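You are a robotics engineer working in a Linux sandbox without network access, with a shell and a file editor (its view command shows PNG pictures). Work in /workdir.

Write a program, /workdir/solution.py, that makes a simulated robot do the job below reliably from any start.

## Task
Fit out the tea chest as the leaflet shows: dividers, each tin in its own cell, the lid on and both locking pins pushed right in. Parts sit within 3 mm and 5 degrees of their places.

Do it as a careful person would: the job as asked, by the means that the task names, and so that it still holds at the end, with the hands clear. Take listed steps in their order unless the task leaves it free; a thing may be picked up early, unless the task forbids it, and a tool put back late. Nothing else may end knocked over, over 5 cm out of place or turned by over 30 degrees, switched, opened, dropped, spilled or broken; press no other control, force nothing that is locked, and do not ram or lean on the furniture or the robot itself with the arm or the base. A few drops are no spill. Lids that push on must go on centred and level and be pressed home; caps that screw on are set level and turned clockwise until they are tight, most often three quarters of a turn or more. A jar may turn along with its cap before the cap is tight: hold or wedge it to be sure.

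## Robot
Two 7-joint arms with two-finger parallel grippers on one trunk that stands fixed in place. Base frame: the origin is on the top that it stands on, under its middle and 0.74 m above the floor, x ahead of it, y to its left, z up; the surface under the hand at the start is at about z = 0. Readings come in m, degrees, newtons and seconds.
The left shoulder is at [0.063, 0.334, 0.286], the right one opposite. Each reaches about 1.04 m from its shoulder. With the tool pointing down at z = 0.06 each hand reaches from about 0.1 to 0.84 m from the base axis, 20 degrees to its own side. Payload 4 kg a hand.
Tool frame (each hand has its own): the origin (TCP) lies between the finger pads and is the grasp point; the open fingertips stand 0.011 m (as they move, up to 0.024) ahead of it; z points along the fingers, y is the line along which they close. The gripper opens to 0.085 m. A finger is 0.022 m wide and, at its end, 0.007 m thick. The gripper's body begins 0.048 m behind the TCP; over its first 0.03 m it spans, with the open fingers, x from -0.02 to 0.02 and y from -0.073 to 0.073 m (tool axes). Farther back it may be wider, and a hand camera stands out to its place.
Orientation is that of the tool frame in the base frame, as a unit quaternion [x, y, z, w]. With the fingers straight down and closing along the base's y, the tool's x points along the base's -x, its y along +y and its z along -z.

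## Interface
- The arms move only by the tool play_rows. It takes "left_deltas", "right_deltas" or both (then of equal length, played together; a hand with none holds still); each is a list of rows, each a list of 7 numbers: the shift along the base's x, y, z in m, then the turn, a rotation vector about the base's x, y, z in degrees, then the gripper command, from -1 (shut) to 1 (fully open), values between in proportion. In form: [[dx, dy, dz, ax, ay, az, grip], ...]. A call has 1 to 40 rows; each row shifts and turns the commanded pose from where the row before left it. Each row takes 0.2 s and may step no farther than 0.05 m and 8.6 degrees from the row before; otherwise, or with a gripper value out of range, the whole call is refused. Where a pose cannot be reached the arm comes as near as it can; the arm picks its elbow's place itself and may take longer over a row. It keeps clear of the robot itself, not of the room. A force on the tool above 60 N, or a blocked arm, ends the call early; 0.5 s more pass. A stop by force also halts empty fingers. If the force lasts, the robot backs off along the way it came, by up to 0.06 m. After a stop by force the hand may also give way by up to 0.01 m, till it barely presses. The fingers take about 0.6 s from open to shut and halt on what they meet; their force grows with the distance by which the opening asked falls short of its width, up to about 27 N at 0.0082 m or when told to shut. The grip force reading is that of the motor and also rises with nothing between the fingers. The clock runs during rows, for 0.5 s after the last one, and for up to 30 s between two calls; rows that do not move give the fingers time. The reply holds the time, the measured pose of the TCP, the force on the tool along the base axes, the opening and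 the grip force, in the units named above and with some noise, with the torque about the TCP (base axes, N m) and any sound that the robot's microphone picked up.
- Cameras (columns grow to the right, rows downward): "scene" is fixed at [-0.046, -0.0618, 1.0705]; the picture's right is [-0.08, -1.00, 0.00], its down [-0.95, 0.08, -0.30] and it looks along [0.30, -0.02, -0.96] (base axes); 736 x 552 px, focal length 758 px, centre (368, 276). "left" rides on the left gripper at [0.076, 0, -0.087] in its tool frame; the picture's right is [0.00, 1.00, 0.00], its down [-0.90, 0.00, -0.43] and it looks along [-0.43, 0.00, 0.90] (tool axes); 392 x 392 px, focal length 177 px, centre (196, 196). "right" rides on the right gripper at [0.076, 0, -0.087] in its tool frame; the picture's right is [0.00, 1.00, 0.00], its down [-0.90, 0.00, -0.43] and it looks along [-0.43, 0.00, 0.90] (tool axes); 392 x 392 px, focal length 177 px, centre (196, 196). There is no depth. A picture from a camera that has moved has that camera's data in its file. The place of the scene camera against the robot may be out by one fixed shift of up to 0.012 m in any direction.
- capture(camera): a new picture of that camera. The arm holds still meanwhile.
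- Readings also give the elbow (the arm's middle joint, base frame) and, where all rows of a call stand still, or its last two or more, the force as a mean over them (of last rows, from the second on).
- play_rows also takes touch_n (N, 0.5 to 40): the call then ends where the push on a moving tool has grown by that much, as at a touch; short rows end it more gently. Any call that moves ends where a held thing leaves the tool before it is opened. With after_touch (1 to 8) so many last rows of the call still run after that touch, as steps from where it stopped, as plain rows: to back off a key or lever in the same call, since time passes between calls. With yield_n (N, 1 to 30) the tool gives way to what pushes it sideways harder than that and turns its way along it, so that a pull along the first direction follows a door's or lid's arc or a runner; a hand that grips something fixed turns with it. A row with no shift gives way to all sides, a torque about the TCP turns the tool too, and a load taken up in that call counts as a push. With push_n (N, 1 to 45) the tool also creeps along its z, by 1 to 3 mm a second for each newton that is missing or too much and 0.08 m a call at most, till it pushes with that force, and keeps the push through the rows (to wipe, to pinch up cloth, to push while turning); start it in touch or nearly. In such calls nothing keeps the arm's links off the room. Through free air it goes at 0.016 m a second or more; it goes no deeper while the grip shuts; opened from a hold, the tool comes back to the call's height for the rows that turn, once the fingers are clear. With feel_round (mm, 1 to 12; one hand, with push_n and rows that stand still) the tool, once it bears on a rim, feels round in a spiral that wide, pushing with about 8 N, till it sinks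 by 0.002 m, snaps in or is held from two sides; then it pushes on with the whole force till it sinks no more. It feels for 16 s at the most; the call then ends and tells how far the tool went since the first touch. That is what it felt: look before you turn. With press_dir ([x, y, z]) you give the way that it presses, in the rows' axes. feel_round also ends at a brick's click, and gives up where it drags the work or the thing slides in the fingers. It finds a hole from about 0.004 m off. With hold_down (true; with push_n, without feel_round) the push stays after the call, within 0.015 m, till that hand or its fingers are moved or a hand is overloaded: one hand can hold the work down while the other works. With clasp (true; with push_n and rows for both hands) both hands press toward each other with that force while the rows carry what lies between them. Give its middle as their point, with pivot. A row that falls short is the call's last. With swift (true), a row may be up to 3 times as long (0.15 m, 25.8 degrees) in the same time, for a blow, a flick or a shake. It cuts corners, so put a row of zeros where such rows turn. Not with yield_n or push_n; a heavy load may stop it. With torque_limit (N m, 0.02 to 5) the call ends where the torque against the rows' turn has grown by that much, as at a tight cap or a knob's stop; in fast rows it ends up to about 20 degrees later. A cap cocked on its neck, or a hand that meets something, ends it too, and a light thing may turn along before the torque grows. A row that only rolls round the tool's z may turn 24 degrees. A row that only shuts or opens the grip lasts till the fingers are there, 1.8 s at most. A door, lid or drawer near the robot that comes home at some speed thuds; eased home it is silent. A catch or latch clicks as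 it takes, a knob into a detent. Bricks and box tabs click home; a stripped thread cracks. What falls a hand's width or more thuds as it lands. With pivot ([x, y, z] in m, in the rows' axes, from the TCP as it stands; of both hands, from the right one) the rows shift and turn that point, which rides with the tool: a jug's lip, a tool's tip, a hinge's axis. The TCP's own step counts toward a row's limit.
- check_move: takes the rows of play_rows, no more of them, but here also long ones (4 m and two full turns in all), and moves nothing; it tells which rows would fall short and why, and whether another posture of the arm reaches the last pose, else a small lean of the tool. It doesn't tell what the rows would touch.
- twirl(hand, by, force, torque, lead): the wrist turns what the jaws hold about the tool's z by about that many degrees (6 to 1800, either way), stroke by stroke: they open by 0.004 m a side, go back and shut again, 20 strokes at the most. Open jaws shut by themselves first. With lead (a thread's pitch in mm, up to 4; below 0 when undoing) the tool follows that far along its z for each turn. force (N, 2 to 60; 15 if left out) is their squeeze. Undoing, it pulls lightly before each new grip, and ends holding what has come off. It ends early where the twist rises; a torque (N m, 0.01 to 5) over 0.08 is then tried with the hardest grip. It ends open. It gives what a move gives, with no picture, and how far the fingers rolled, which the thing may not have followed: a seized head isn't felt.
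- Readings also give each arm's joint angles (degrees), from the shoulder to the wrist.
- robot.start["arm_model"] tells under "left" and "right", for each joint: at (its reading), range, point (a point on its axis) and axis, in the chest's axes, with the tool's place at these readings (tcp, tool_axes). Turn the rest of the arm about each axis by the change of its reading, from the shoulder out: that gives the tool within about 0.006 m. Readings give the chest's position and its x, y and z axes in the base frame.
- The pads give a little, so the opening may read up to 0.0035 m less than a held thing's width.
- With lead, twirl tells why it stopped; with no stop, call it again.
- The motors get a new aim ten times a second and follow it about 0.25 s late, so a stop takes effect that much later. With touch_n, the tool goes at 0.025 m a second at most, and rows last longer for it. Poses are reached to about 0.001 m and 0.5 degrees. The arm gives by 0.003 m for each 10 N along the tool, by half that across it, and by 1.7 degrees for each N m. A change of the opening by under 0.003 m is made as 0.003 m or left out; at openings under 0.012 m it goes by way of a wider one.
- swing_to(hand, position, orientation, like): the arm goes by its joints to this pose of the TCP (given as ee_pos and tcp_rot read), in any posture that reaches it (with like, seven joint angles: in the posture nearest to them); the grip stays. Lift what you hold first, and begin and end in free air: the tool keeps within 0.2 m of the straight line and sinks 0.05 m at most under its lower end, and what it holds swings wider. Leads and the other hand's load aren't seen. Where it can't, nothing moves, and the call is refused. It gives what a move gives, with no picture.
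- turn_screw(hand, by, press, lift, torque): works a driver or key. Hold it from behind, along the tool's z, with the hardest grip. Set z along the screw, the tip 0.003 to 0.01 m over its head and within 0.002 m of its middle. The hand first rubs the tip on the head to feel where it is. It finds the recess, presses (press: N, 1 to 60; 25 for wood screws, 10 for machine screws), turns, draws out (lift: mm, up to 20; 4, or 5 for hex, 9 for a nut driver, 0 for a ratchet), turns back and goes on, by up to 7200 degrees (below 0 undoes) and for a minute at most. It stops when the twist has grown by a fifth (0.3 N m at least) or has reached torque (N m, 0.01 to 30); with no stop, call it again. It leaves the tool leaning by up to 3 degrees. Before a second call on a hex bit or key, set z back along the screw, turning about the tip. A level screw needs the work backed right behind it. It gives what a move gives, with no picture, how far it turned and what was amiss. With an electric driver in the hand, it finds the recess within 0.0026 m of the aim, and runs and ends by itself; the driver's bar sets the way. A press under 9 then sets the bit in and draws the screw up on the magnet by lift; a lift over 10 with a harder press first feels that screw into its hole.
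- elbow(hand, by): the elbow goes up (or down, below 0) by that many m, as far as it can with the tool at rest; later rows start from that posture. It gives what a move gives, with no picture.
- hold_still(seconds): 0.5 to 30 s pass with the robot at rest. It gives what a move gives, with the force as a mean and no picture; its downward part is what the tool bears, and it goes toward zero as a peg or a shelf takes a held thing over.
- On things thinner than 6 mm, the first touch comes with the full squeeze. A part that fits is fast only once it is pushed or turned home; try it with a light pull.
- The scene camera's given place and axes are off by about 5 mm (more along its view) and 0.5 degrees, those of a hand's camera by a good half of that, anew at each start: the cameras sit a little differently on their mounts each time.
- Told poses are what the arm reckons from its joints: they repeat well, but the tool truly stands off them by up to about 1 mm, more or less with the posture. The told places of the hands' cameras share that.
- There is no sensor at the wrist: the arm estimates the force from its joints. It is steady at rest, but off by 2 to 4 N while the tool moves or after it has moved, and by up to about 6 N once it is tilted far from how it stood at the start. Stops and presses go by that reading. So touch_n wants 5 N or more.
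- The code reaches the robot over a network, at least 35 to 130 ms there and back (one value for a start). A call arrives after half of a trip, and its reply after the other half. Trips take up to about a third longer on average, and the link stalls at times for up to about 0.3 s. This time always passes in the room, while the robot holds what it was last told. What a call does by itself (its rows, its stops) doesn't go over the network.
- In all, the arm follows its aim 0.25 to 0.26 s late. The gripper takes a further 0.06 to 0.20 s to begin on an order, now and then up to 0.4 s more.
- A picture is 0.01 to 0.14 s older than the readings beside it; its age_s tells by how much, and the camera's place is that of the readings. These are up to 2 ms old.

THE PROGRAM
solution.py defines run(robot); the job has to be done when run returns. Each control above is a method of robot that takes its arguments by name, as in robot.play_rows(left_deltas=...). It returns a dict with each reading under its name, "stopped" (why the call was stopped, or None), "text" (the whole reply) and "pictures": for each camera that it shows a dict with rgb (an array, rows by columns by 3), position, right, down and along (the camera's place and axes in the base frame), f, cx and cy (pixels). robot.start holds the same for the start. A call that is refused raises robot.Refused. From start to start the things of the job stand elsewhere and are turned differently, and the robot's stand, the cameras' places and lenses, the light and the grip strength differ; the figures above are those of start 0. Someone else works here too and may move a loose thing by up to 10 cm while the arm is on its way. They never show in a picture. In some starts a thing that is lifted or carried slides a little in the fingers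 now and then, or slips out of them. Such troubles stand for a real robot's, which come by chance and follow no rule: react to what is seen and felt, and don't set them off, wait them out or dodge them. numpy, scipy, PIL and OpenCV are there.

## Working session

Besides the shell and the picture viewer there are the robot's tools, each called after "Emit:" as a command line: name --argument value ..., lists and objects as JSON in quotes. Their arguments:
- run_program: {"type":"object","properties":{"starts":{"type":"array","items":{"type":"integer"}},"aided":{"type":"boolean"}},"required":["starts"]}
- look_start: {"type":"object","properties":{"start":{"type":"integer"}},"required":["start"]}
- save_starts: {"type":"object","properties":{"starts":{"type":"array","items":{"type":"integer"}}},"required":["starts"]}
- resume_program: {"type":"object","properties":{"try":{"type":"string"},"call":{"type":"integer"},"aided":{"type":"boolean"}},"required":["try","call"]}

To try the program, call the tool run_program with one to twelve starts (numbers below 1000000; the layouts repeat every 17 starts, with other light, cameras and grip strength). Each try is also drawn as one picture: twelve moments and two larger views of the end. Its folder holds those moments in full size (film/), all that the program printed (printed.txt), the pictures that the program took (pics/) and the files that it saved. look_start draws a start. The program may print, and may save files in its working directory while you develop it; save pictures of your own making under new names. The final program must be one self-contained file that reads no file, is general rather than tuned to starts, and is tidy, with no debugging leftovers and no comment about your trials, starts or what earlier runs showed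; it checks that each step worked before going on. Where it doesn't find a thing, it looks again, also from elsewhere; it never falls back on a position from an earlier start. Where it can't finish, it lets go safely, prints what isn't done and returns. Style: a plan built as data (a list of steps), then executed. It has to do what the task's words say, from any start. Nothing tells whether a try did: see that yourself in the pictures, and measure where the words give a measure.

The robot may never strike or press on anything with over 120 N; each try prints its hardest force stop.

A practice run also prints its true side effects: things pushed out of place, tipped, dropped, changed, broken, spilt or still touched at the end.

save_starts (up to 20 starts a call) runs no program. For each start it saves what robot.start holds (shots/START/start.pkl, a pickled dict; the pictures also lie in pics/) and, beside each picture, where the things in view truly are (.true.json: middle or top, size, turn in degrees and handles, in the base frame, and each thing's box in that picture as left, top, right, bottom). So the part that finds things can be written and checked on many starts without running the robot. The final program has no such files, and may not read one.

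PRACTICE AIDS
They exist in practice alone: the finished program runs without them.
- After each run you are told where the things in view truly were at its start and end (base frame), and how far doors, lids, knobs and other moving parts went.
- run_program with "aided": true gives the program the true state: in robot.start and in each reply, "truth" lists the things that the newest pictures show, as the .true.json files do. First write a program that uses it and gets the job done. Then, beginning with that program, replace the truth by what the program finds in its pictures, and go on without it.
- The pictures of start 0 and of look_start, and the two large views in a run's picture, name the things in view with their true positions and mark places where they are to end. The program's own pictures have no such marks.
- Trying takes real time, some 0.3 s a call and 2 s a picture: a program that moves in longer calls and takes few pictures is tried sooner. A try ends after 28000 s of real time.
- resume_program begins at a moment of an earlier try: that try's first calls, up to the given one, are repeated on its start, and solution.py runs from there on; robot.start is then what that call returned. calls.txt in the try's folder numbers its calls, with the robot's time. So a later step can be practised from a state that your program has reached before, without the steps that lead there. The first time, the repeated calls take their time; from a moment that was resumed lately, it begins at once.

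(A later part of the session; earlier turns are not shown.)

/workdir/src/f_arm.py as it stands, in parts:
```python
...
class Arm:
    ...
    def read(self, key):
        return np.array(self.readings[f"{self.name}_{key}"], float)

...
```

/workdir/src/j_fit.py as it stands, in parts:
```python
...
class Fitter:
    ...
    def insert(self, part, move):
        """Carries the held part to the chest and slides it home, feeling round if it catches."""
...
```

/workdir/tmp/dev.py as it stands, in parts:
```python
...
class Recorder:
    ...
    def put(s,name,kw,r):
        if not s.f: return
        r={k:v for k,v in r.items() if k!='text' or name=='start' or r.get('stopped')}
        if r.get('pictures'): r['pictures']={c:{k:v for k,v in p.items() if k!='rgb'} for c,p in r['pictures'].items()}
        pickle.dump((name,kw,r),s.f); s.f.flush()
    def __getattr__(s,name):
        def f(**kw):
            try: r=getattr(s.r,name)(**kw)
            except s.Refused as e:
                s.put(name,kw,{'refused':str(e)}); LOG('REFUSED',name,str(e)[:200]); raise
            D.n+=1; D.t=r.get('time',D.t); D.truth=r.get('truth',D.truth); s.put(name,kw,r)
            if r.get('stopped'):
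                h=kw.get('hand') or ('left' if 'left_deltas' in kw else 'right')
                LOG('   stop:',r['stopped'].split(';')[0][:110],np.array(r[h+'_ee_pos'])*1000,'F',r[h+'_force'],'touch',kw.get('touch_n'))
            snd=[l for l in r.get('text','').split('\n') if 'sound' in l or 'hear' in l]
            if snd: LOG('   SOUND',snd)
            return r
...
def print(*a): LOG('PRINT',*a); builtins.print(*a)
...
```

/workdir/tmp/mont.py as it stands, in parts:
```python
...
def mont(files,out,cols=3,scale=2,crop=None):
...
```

```bash
cd /workdir; f(){ grep -v "follow True" $1 | grep '^\[' | sed 's/stopped in row [0-9]* (\(left\|right\) hand): the force on the tool changed by as much as was asked/touch/' | grep -v "fit_in .* True\|confirm True" | cut -c1-150; }; f runs/010_start5/printed.txt | head -34; echo; f runs/010_start11/printed.txt | grep -v "survey\|picked\|touch" | head -110
```

```text
[10 13s c2] find_chest chest [335.  121.9   0. ] y-0.0 t0.0
[26 49s c3] calibrate left [-2.  -2.1  4.4] [-0.2, 0.06, -0.19] chest [334.5 124.6   0. ] y0.1 t0.0
[59 131s c4] calibrate right [ 1.5 -3.7  2.1] [-0.11, 0.31, -0.08] chest [333.5 125.2   0. ] y0.0 t0.0
[69 144s c16]   survey back long divider [ 296.1 -103.4   29.1] y92.4 t0.0
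[69 144s c16]   survey front long divider [ 251.4 -104.8   28.9] y92.2 t0.0
[69 144s c16]   survey left short divider [ 341.  -101.7   29.3] y92.4 t0.0
[69 144s c16]   survey right short divider [ 385.2 -100.5   29.3] y92.4 t0.0
[69 144s c16]   survey red tin [ 440.7 -186.6   40.9] y30.2 t0.0
[69 144s c16]   survey yellow tin [ 332.  -226.8   40.7] y142.1 t0.0
[69 144s c16]   survey blue tin [333.2 326.4  40.2] y89.5 t0.0
[69 144s c16]   survey green tin [268.9 346.4  39.3] y91.0 t0.0
[69 144s c16]   survey orange tin [160.2 334.5  31.5] y19.2 t0.0
[69 144s c16]   survey black tin [294.  322.3  29.1] y87.5 t91.4
[69 144s c16]   survey purple tin [464.4 281.9  39.5] y116.6 t19.3
[69 144s c16]   survey pink tin [397.9 325.4  40.6] y88.6 t0.0
[69 144s c16]   survey white tin [ 94.9 473.3  31.5] y100.5 t0.0
[69 144s c16]   survey lid [334.3 127.6   4.4] y-0.3 t0.0
[69 144s c16]   survey left pin [ 442.7 -122.9   18.7] y-86.9 t0.0
[69 144s c16]   survey right pin [439.9 -67.6  20. ] y90.5 t0.0
[69 144s c16]   flat 1568
[69 144s c16] ===== back long divider
[73 163s c17] locate [ 296.5 -103.9   29.3] y92.3 t0.0 2 views merit 0.44 | truth d=[0.5 0.1 0.3] y-88.0 t0
[73 163s c18] choose left cost 0.1 tilts 0/0 w5 open23 drop0 home=False [ 100.  -148.1   20. ] y180.0 t0.0
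[92 193s c18] picked gap 4.4 held-nominal [ 0.2 -0.2  0.1] | truth d=[ 0.4 -0.2  0.3] y-88.0 t1
[94 199s c18]   inspect 1 views d(tool) [0.1 0.7 1.1] [0.1 1.1 0. ] sup 0.61 | truth d=[-0.5 -1.6 -1.6] y0.0 t1
[99 208s c18]    stop: touch [ 100.5 -147.5   48. ] F [-0.5, -0.6, 1.5] touch 8
[102 212s c18] put_down [ 100.  -148.1   19.1] y179.9 t0.1 | truth d=[-1.  -1.1 -0.9] y0.0 t0
[109 235s c19] locate [ 100.6 -146.7   20.4] y-179.8 t0.0 2 views merit 0.50 | truth d=[-0.4  0.3  0.4] y0.0 t0
[109 235s c20] choose left cost 0.1 tilts 0/0 w5 open23 drop0 home=False [ 100.  -148.1   20. ] y45.0 t0.0
[130 266s c21] picked gap 4.4 held-nominal [-0.3  0.3  0.3] | truth d=[-0.  -0.9  0.3] y0.0 t0
[132 273s c21]   inspect 1 views d(tool) [-1.2 -0.2  1.9] [-0.1 -0.1  0.1] sup 0.59 | truth d=[ 1.  -0.2 -2.1] y-135.0 t0
[137 282s c21]    stop: touch [  99.4 -148.9   47.6] F [-0.6, -0.9, 1.3] touch 8
[140 286s c21] put_down [ 100.1 -148.4   18.1] y44.9 t0.2 | truth d=[ 1.1  0.6 -1.9] y-135.0 t1
[147 302s c21] locate [  99.2 -148.9   20.3] y44.6 t0.0 2 views merit 0.50 | truth d=[0.2 0.1 0.3] y-135.0 t1

[10 12s c2] find_chest chest [335.6  22.3   0. ] y-0.2 t0.0
[28 51s c3] calibrate left [-3.4 -1.2 -3.2] [-0.22, -0.03, -0.01] chest [333.5  25.6   0. ] y0.2 t0.0
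[57 112s c5] calibrate right [ 1.7 -1.4  3. ] [-0.0, 0.26, -0.31] chest [334.1  25.2   0. ] y-0.0 t0.0
[68 127s c16]   flat 1601
[68 127s c16] ===== back long divider
[72 145s c16] locate [ 240.9 -197.5   29. ] y89.7 t0.0 2 views merit 0.36 | truth d=[-0.1 -0.5  0. ] y-90.0 t0
[72 145s c16] choose left cost 0.1 tilts 0/0 w5 open23 drop0 home=True [356.6  26.   30. ] y90.1 t0.0
[109 196s c18]   inspect 2 views d(tool) [-0.9 -0.1  0.8] [-0.1 -0.3 -0.4] sup 0.46 | truth d=[-1.   0.5 -0.9] y-90.0 t0
[114 202s c18]   stroke True tcp-goal [-0.1 -0.1 -0.6] F [-0.4 -0.8  4.5] gap 4.3
[121 212s c18]   shortfall -0.8 [-0.1 -0.2 -1.4] [-1.3 -0.3 -0.4] | truth d=[-0.6  0.5 -1.4] y-90.0 t0
[121 212s c18] ===== front long divider
[128 227s c19] locate [ 285.5 -197.2   28.5] y89.6 t0.0 2 views merit 0.52 | truth d=[-0.5  0.8 -0.5] y-90.0 t0
[128 227s c19] choose left cost 0.2 tilts 0/0 w5 open23 drop0 home=True [311.2  25.5  30. ] y90.2 t0.0
[165 276s c19]   inspect 2 views d(tool) [0.4 1.  0.2] [-0.2  0.3 -0.1] sup 0.49 | truth d=[-0.7 -0.6 -0.7] y-90.0 t0
[171 284s c19]   stroke True tcp-goal [ 0.6 -0.1 -0.9] F [-1.9  1.1 10.8] gap 4.3
[178 294s c19]   shortfall 0.2 [ 0.   0.3 -0.6] [-1.1 -0.6  0.2] | truth d=[-0.1  0.8 -0.6] y-90.0 t0
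[178 294s c19] ===== left short divider
[201 336s c21] PRINT left short divider: no two views of it agree
[209 349s c22] locate [ 375.9 -197.6   30.1] y89.5 t0.0 2 views merit 0.48 | truth d=[-0.1  0.4  1.1] y-90.0 t0
[209 349s c22] choose left cost 0.2 tilts 0/0 w5 open23 drop0 home=True [333.7  53.3  30. ] y0.1 t0.0
[248 408s c23]   inspect 2 views d(tool) [-1.7  0.6  0.4] [ 0.  -0.6  0.4] sup 0.43 | truth d=[ 0.2  0.4 -1.1] y180.0 t0
[253 414s c23]   stroke True tcp-goal [ 0.2 -0.5 -0.5] F [-2.7 -0.8  4.3] gap 4.3
[260 427s c23]   shortfall -0.4 [-1.4  0.2 -0.8] [-1.6 -0.3 -0.7] | truth d=[-0.9  0.2 -0.8] y180.0 t0
[260 427s c23] ===== right short divider
[266 440s c24] locate [ 330.5 -197.5   29.2] y89.7 t0.0 2 views merit 0.46 | truth d=[-0.5  0.5  0.2] y-90.0 t0
[266 440s c24] choose left cost 0.2 tilts 0/0 w5 open23 drop0 home=True [333.8  -1.9  30. ] y0.4 t0.0
[305 499s c25]   inspect 2 views d(tool) [-0.9  0.7  3.4] [-0.1 -0.5  0.3] sup 0.41 | truth d=[-0.1  0.3 -0.2] y-180.0 t0
[310 505s c25]   stroke True tcp-goal [ 0.2 -0.5  0.2] F [-2.5  0.2  5.2] gap 4.3
[317 518s c25]   shortfall -0.2 [-1.7  0.  -0.5] [-1.4 -0.2 -0.3] | truth d=[-1.2  0.3 -0.5] y-180.0 t0
[317 518s c25] ===== red tin
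[323 530s c25] locate [ 426.7 -314.4   40.4] y99.8 t0.0 2 views merit 0.53 | truth d=[-0.3 -0.4 -0.6] y99.0 t0
[323 530s c25] choose right cost 0.3 tilts 0/0 w37 open55 drop0 home=True [378.2  80.9  41.5] y-89.8 t0.0
[331 540s c25] RECOVER Setback('it is no longer where it was')
[333 542s c25] PRINT red tin: it is no longer where it was
[338 551s c26] locate [ 397.9 -305.6   40.9] y99.7 t0.0 2 views merit 0.41 | truth d=[-0.1  0.4 -0.1] y100.0 t0
[338 551s c26] choose right cost 0.8 tilts 0/0 w47 open65 drop0 home=True [378.2  80.9  41.5] y-89.8 t0.0
[367 584s c26]   inspect 1 views d(tool) [ 0.4 -0.3  0.3] [-0.1 -0.4  0. ] sup 0.53 | truth d=[ 0.1  0.3 -0.1] y-90.0 t0
[372 592s c26]   stroke True tcp-goal [ 0.2  0.8 -0.3] F [-2.2 -0.6  9.4] gap 46.8
[380 605s c26]   shortfall 0.4 [-0.8  0.5  0.2] [-0.3  0.2 -0.1] | truth d=[-0.3  0.2 -0.3] y-90.0 t0
[380 605s c26] ===== yellow tin
[384 611s c27] locate [ 330.8 -324.7   40.7] y50.3 t0.0 2 views merit 0.52 | truth d=[-0.2  0.3 -0.3] y-130.0 t0
[384 611s c27] choose right cost 0.8 tilts 0/0 w37 open55 drop0 home=True [378.5 -29.6  41.5] y90.1 t0.0
[414 649s c27]   inspect 1 views d(tool) [ 1.3 -0.2 -0.6] [ 0.   0.2 -0.1] sup 0.50 | truth d=[-0.1 -0.6  0.7] y-90.0 t0
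[420 657s c27]   stroke True tcp-goal [-1.1  0.1  0.5] F [-1.8 -0.8  9.4] gap 36.7
[427 666s c27]   shortfall 1.6 [1.7 0.6 0.9] [ 0.9 -0.9  0.1] | truth d=[0.1 0.  0.4] y-90.0 t0
[427 666s c27] ===== blue tin
[433 678s c28] locate [323.8 205.7  40.5] y90.3 t0.0 2 views merit 0.39 | truth d=[-0.2  0.7 -0.5] y-90.0 t0
[433 678s c28] choose right cost 0.9 tilts 0/0 w37 open55 drop0 home=True [378.7  25.4  41.5] y89.9 t0.0
[464 716s c29]   inspect 1 views d(tool) [0.8 0.1 3.1] [0.  1.8 0. ] sup 0.37 | truth d=[ 0.7  1.  -0.1] y-90.0 t0
[470 724s c29]   stroke True tcp-goal [-0.6  0.3  0.8] F [-3.4 -0.6  9.6] gap 36.7
[477 731s c29]   shortfall 0.4 [-2.6  0.4 -0.5] [-0.5  1.8 -1.2] | truth d=[ 0.4 -1.3 -1. ] y-90.0 t0
[477 731s c29] ===== green tin
[483 744s c29] locate [165.6 244.6  31.5] y91.5 t0.0 2 views merit 0.37 | truth d=[-1.4 -0.4 -0.5] y92.0 t0
[483 744s c29] choose right cost 0.9 tilts 0/0 w47 open65 drop0 home=True [333.7  80.2  41.5] y90.1 t0.0
[515 785s c30]   inspect 1 views d(tool) [ 0.4 -0.2  0.9] [-0.1  0.2  0. ] sup 0.36 | truth d=[ 0.2 -0.2 -0.8] y90.0 t1
[520 791s c30]   stroke True tcp-goal [ 0.  -1.  -0.8] F [-0.9  0.4  4.5] gap 46.8
[527 803s c30]   shortfall 1.5 [-0.3 -1.3  0.7] [-2.1  0.3 -0.8] | truth d=[0.5 0.1 0.2] y90.0 t0
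[527 803s c30] ===== orange tin
[533 817s c31] locate [196.1 345.   31.5] y148.1 t0.0 2 views merit 0.27 | truth d=[-0.9  0.  -0.5] y-32.0 t0
[533 817s c31] choose right cost 1.7 tilts 0/0 w47 open65 drop0 home=True [334.1 -29.6  41.5] y90.0 t0.0
[566 859s c31]   inspect 1 views d(tool) [0.  0.2 1.2] [-0.  -0.4 -0. ] sup 0.42 | truth d=[-0.3  0.6 -1.3] y-89.0 t0
[571 865s c31]   stroke True tcp-goal [ 0.   0.8 -0.8] F [-2.  -1.8  5. ] gap 47.2
[578 876s c31]   shortfall 1.3 [ 0.9 -0.3  0.7] [-1.6 -0.2  0.5] | truth d=[ 0.6 -0.2  0.2] y-90.0 t0
[578 876s c31] ===== black tin
[582 891s c32] locate [ 240.3 -326.    40.6] y126.6 t0.0 2 views merit 0.22 | truth d=[-0.7 -0.  -0.4] y127.0 t0
[582 891s c33] choose left cost 3.4 tilts 0/0 w47 open65 drop10 home=True [334.2  25.   41.5] y90.1 t0.0
[615 931s c34]   inspect 1 views d(tool) [-2.4 -0.3  1.9] [-0. -2. -0.] sup 0.37 | truth d=[ 1.1  0.5 -2.4] y90.0 t1
[620 937s c34]   stroke True tcp-goal [-0.1  0.   0.1] F [ 1.2 -2.1  0. ] gap 47.2
[628 950s c34]   shortfall 0.8 [0.1 2.  0.1] [ 1.6 -0.5 -0.3] | truth d=[-0.7 -0.1 -0.4] y89.0 t0
[628 950s c34] ===== purple tin
[632 955s c34] locate [475.5 203.   39.7] y118.5 t0.0 2 views merit 0.44 | truth d=[-0.5  1.  -1.3] y-62.0 t0
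[632 955s c34] choose left cost 0.2 tilts 0/0 w47 open65 drop0 home=True [288.1  80.7  41.5] y-89.9 t0.0
[662 998s c35]   inspect 1 views d(tool) [-0.2 -0.3  0.4] [-0.1  0.2  0. ] sup 0.46 | truth d=[-0.1  1.1 -0.9] y90.0 t1
[668 1006s c35]   stroke True tcp-goal [-0.3 -0.1 -1.1] F [-2.2  0.3 10.9] gap 46.8
[675 1019s c35]   shortfall 0.0 [-0.   0.6 -0.3] [0.6 0.4 0.9] | truth d=[ 0.2  0.8 -0.8] y91.0 t0
[675 1019s c35] ===== pink tin
[679 1027s c35] locate [388.2 205.6  40.8] y90.1 t0.0 2 views merit 0.50 | truth d=[-0.8  0.6 -0.2] y-90.0 t0
[679 1027s c36] choose left cost 0.2 tilts 0/0 w47 open65 drop0 home=True [289.  -29.2  41.5] y-89.8 t0.0
[708 1066s c36]   inspect 1 views d(tool) [ 0.4  0.5 -0.7] [ 0.1 -0.5  0. ] sup 0.49 | truth d=[-1.8  0.6  0.6] y90.0 t0
[714 1074s c36]   stroke True tcp-goal [-0.1 -0.3  0.7] F [-4.4  2.  11.7] gap 46.8
[722 1088s c36]   shortfall 1.5 [-0.2  2.7  0.1] [ 3.8  0.4 -0.4] | truth d=[ 1.3  0.5 -0.4] y90.0 t0
[722 1088s c36] ===== white tin
[727 1098s c37] locate [256.6 458.6  38.8] y121.2 t17.1 2 views merit 0.41 | truth d=[-0.4 -0.4  0.8] y121.0 t17
[727 1098s c38] choose left cost 4.5 tilts 17/0 w37 open55 drop12 home=True [288.4  25.2  41.5] y90.1 t0.0
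[757 1137s c39]   inspect 1 views d(tool) [ 0.7 -0.4 -1.6] [-0.1 -0.1 -0.1] sup 0.51 | truth d=[-0.9 -1.1  2. ] y90.0 t0
[762 1143s c39]   stroke True tcp-goal [-0.1  0.2 -0.1] F [-0.8 -0.4  0.4] gap 36.7
[769 1152s c39]   shortfall 2.9 [ 2.6 -1.3  1.2] [-2.1 -2.5  0. ] | truth d=[0.6 1.3 0.7] y90.0 t0
[769 1152s c39] confirm False
[773 1158s c39] locate [289.   28.8  41.9] y90.9 t0.0 2 views merit 0.34 | truth d=[ 0.   1.8 -0.1] y90.0 t0
[773 1158s c39]   shortfall 0.4 [ 3.1 -0.7  0.4] [-0.  -0.   0.7] | truth d=[ 0.   1.8 -0.1] y90.0 t0
[773 1158s c39] ===== lid
[778 1167s c40] locate [407.5 383.    9.8] y157.4 t0.0 2 views merit 0.59 | truth d=[-0.5 -0.   0.8] y-112.0 t0
[778 1167s c40] choose left cost 0.3 tilts 0/0 w26 open52 drop0 home=True [333.4  25.9  40. ] y0.2 t0.0
[798 1191s c40]   follow False chest [333.4  25.9   0. ] y0.2 t0.0
[814 1217s c40]   inspect 2 views d(tool) [-0.3 -0.  -0.7] [ 0.  -0.4 -0.6] sup 0.45 | truth d=[-0.7  0.   1.8] y91.0 t0
[820 1224s c40]   stroke True tcp-goal [-0.7 -0.7  1. ] F [-3.6 -0.5  8.8] gap 26.1
[827 1232s c41]   shortfall 2.2 [-0.2 -0.5  1.2] [ 0.5 -0.2  0.3] | truth d=[-1.1  0.2  1.2] y90.0 t0
[827 1232s c41] ===== left pin
[833 1245s c41] locate [ 430.7 -167.7   18.7] y90.4 t0.0 2 views merit 0.54 | truth d=[-0.3  0.3 -0.3] y90.0 t0
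[833 1245s c41] choose right cost 1.5 tilts 0/0 w12 open19 drop0 home=True [334.5 120.3  48.3] y89.8 t0.0
[869 1291s c44]   inspect 2 views d(tool) [0. 0. 0.] [0. 0. 0.] sup 0.10 | truth d=[-0.5 -0.6 -0.4] y90.0 t0
[874 1296s c44]   stroke True tcp-goal [-0.4 -1.5  0.7] F [-1.8  4.4  1.8] gap 11.7
[881 1303s c44]   shortfall 1.0 [ 0.9  0.4 -0.5] [-0.  -0.3 -0.4] | truth d=[-0.8 -0.2 -0.2] y90.0 t7
[881 1303s c44] ===== right pin
[891 1320s c44] locate [ 430.3 -237.8   18.4] y89.2 t0.0 2 views merit 0.38 | truth d=[  0.3 -12.8  -0.6] y-90.0 t0
[891 1320s c46] PRINT right pin: no grip reaches it
[896 1328s c46] locate [ 430.3 -238.    18.6] y89.7 t0.0 2 views merit 0.32 | truth d=[  0.3 -13.   -0.4] y-90.0 t0
[896 1328s c48] PRINT right pin: no grip reaches it
[901 1337s c48] locate [ 430.2 -237.8   19. ] y89.9 t0.0 2 views merit 0.39 | truth d=[  0.2 -12.8   0. ] y-90.0 t0
[901 1337s c48] choose right cost 1.8 tilts 0/0 w12 open19 drop0 home=True [334.7 -68.7  48.3] y-90.0 t0.0
```

```bash
cd /workdir; ls runs/010_start11/pics | grep png | awk -F_ '$1>826 && $1<905' | tr '\n' ' '; cat tmp/mont.py; grep -n "^\[8[3-8]" runs/010_start11/printed.txt | cut -c1-220; grep -c SOUND runs/010_start*/printed.txt
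```

```text
828_left.png 831_left.png 833_left.png 840_left.png 854_left.png 861_left.png 866_right.png 880_left.png 883_left.png 887_right.png 890_right.png 897_right.png import sys
from PIL import Image, ImageDraw
def mont(files,out,cols=3,scale=2,crop=None):
    ims=[]
    for f in files:
        im=Image.open(f).convert('RGB') if isinstance(f,str) else Image.fromarray(f)
        if crop: im=im.crop(crop)
        im=im.resize((int(im.width*scale),int(im.height*scale)),Image.BICUBIC)
        if isinstance(f,str): ImageDraw.Draw(im).text((3,3),f.split('/')[-1],fill=(255,255,0))
        ims.append(im)
    w=max(i.width for i in ims);h=max(i.height for i in ims)
    W=Image.new('RGB',(w*min(cols,len(ims)),h*((len(ims)+cols-1)//cols)))
    for i,im in enumerate(ims): W.paste(im,((i%cols)*w,(i//cols)*h))
    W.save(out)
if __name__=='__main__':
    mont(sys.argv[5:],sys.argv[1],int(sys.argv[2]),float(sys.argv[3]),eval(sys.argv[4]))
210:[833 1245s c41] locate [ 430.7 -167.7   18.7] y90.4 t0.0 2 views merit 0.54 | truth d=[-0.3  0.3 -0.3] y90.0 t0
211:[833 1245s c41] choose right cost 1.5 tilts 0/0 w12 open19 drop0 home=True [334.5 120.3  48.3] y89.8 t0.0
212:[849 1264s c41]    stop: stopped in row 6 (right hand): the force on the tool changed by as much as was asked [ 430.9 -154.3   40. ] F [-0.6, 1.3, 2.4] touch 6
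213:[853 1269s c41] picked gap 11.7 held-nominal [-0.1  0.5 -0.7] | truth d=[-0.2 -0.5 -0.3] y90.0 t0
214:[855 1271s c41]   follow True chest [334.4  26.1   0. ] y-0.3 t0.0
215:[869 1291s c44]   inspect 2 views d(tool) [0. 0. 0.] [0. 0. 0.] sup 0.10 | truth d=[-0.5 -0.6 -0.4] y90.0 t0
216:[869 1291s c44]   follow True chest [334.4  26.    0. ] y-0.2 t0.0
217:[874 1296s c44]   stroke True tcp-goal [-0.4 -1.5  0.7] F [-1.8  4.4  1.8] gap 11.7
218:[881 1303s c44]   follow True chest [334.7  24.6   0. ] y0.0 t0.0
219:[881 1303s c44]   shortfall 1.0 [ 0.9  0.4 -0.5] [-0.  -0.3 -0.4] | truth d=[-0.8 -0.2 -0.2] y90.0 t7
220:[881 1303s c44] confirm True
221:[881 1303s c44] fit_in left pin True
222:[881 1303s c44] ===== right pin
runs/010_start0/printed.txt:0
runs/010_start11/printed.txt:0
runs/010_start5/printed.txt:0
```

```bash
cd /workdir; python3 - <<'E'
p='/workdir/tmp/dev.py'; s=open(p).read()
s=s.replace("s.put(name,kw,{'refused':str(e)});","D.n+=1; s.put(name,kw,{'refused':str(e)});")
open(p,'w').write(s)
E
P=runs/010_start11/pics; sed -n '850,885p' runs/010_start11/calls.txt | tr '\n' ';'; ls $P | grep png | awk -F_ '$1>826 && $1<905' | tr '\n' ' '; python3 tmp/mont.py tmp/a.png 3 1.3 None $P/854_left.png $P/861_left.png $P/866_right.png $P/880_left.png $P/883_left.png $P/887_right.png
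```

```text
850 1264.7 s play_rows;851 1265.9 s play_rows;852 1267.4 s play_rows;853 1268.8 s play_rows;854 1271.3 s swing_to;855 1271.3 s capture;856 1272.2 s play_rows;857 1272.9 s play_rows;858 1273.7 s play_rows;859 1274.4 s play_rows;860 1277.5 s play_rows;861 1278.2 s play_rows;862 1279.0 s play_rows;863 1279.7 s play_rows;864 1279.8 s capture;865 1284.0 s swing_to;866 1286.2 s swing_to;867 1286.3 s capture;868 1288.5 s swing_to;869 1290.8 s swing_to;870 1291.7 s play_rows;871 1292.5 s play_rows;872 1293.2 s play_rows;873 1294.0 s play_rows;874 1295.8 s play_rows;875 1296.9 s play_rows;876 1298.1 s play_rows;877 1299.2 s play_rows;878 1299.3 s capture;879 1300.7 s play_rows;880 1303.2 s swing_to;881 1303.2 s capture;882 1306.0 s swing_to;883 1306.1 s capture;884 1307.1 s swing_to;885 1313.2 s swing_to;828_left.png 831_left.png 833_left.png 840_left.png 854_left.png 861_left.png 866_right.png 880_left.png 883_left.png 887_right.png 890_right.png 897_right.png 
```

View /workdir/tmp/a.png

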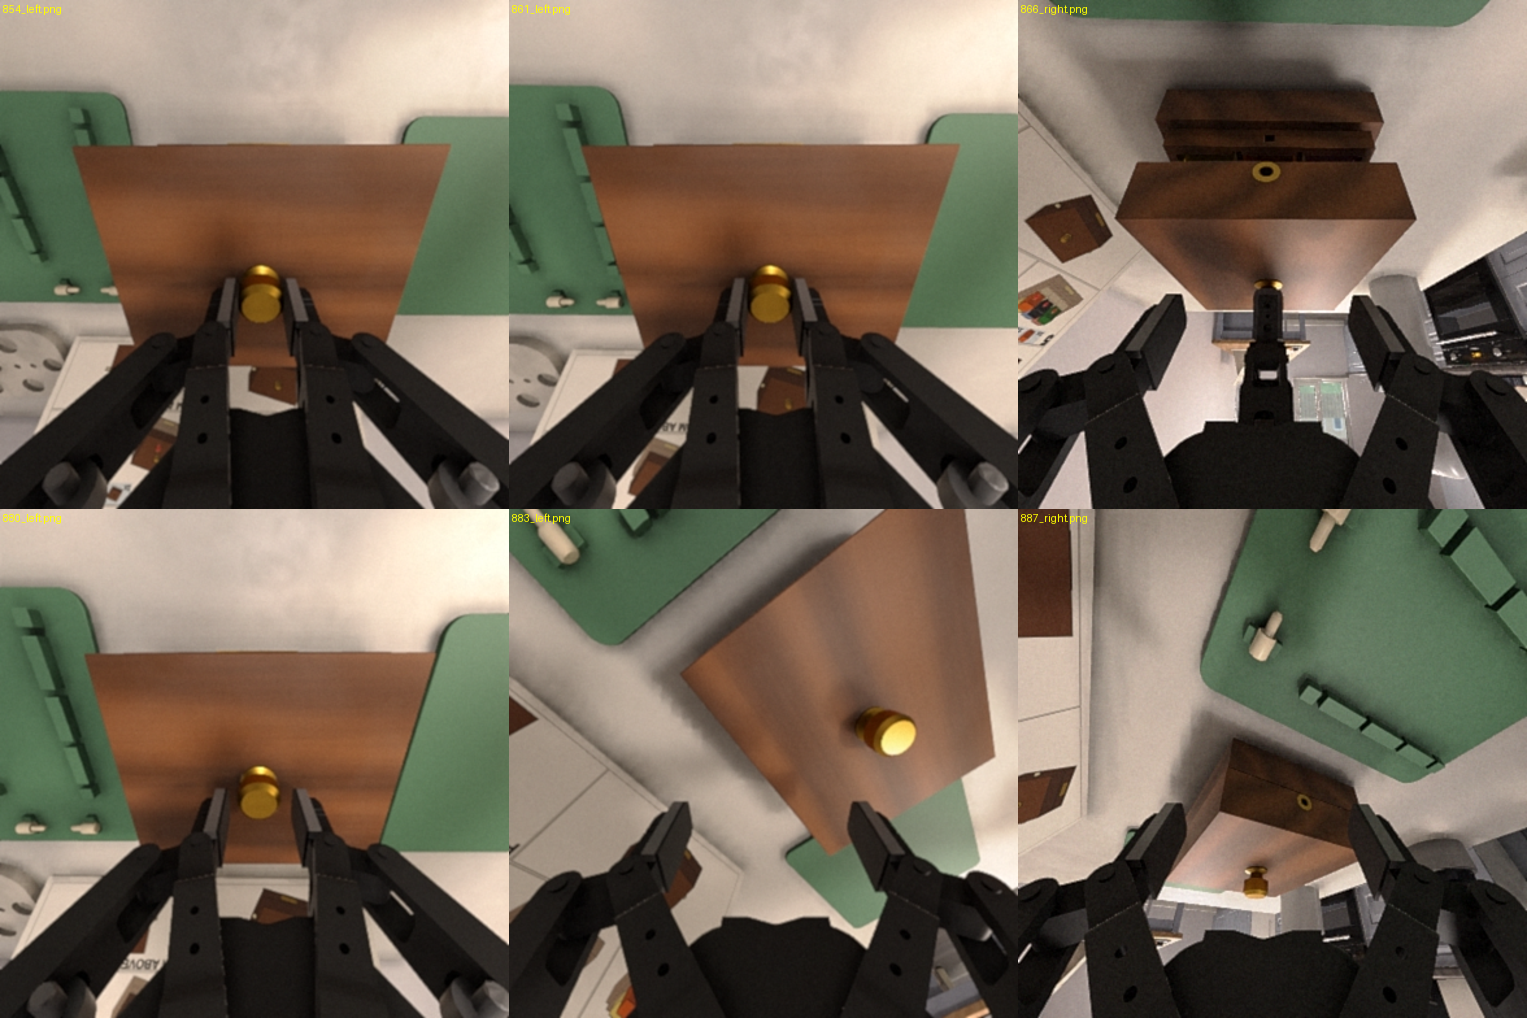

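```bash
cd /workdir; cat > tmp/pics.py <<'E'
import sys,glob,os
sys.path.insert(0,'/workdir/tmp')
from mont import mont
def pics(run):
    calls=[int(l.split()[0]) for l in open(f'/workdir/runs/{run}/calls.txt') if l.split()[3]=='capture']
    files=sorted([f for f in glob.glob(f'/workdir/runs/{run}/pics/*.png') if not os.path.basename(f).startswith('000_')],key=lambda f:int(os.path.basename(f).split('_')[0]))
    if len(calls)!=len(files): print('mismatch',len(calls),len(files))
    return dict(zip(calls[-len(files):],files))
if __name__=='__main__':
    P=pics(sys.argv[1]); a,b=int(sys.argv[2]),int(sys.argv[3]); sel={k:f for k,f in P.items() if a<=k<=b}
    print({k:os.path.basename(f) for k,f in sel.items()})
    mont(list(sel.values()),'/workdir/tmp/a.png',int(sys.argv[4]) if len(sys.argv)>4 else 4,float(sys.argv[5]) if len(sys.argv)>5 else 1,eval(sys.argv[6]) if len(sys.argv)>6 else None)
E
python3 tmp/pics.py 010_start11 840 882 3 2.2 "(80,70,312,290)"
```

```text
{840: '897_right.png', 855: '912_right.png', 864: '921_right.png', 867: '924_left.png', 878: '935_right.png', 881: '938_right.png'}
```

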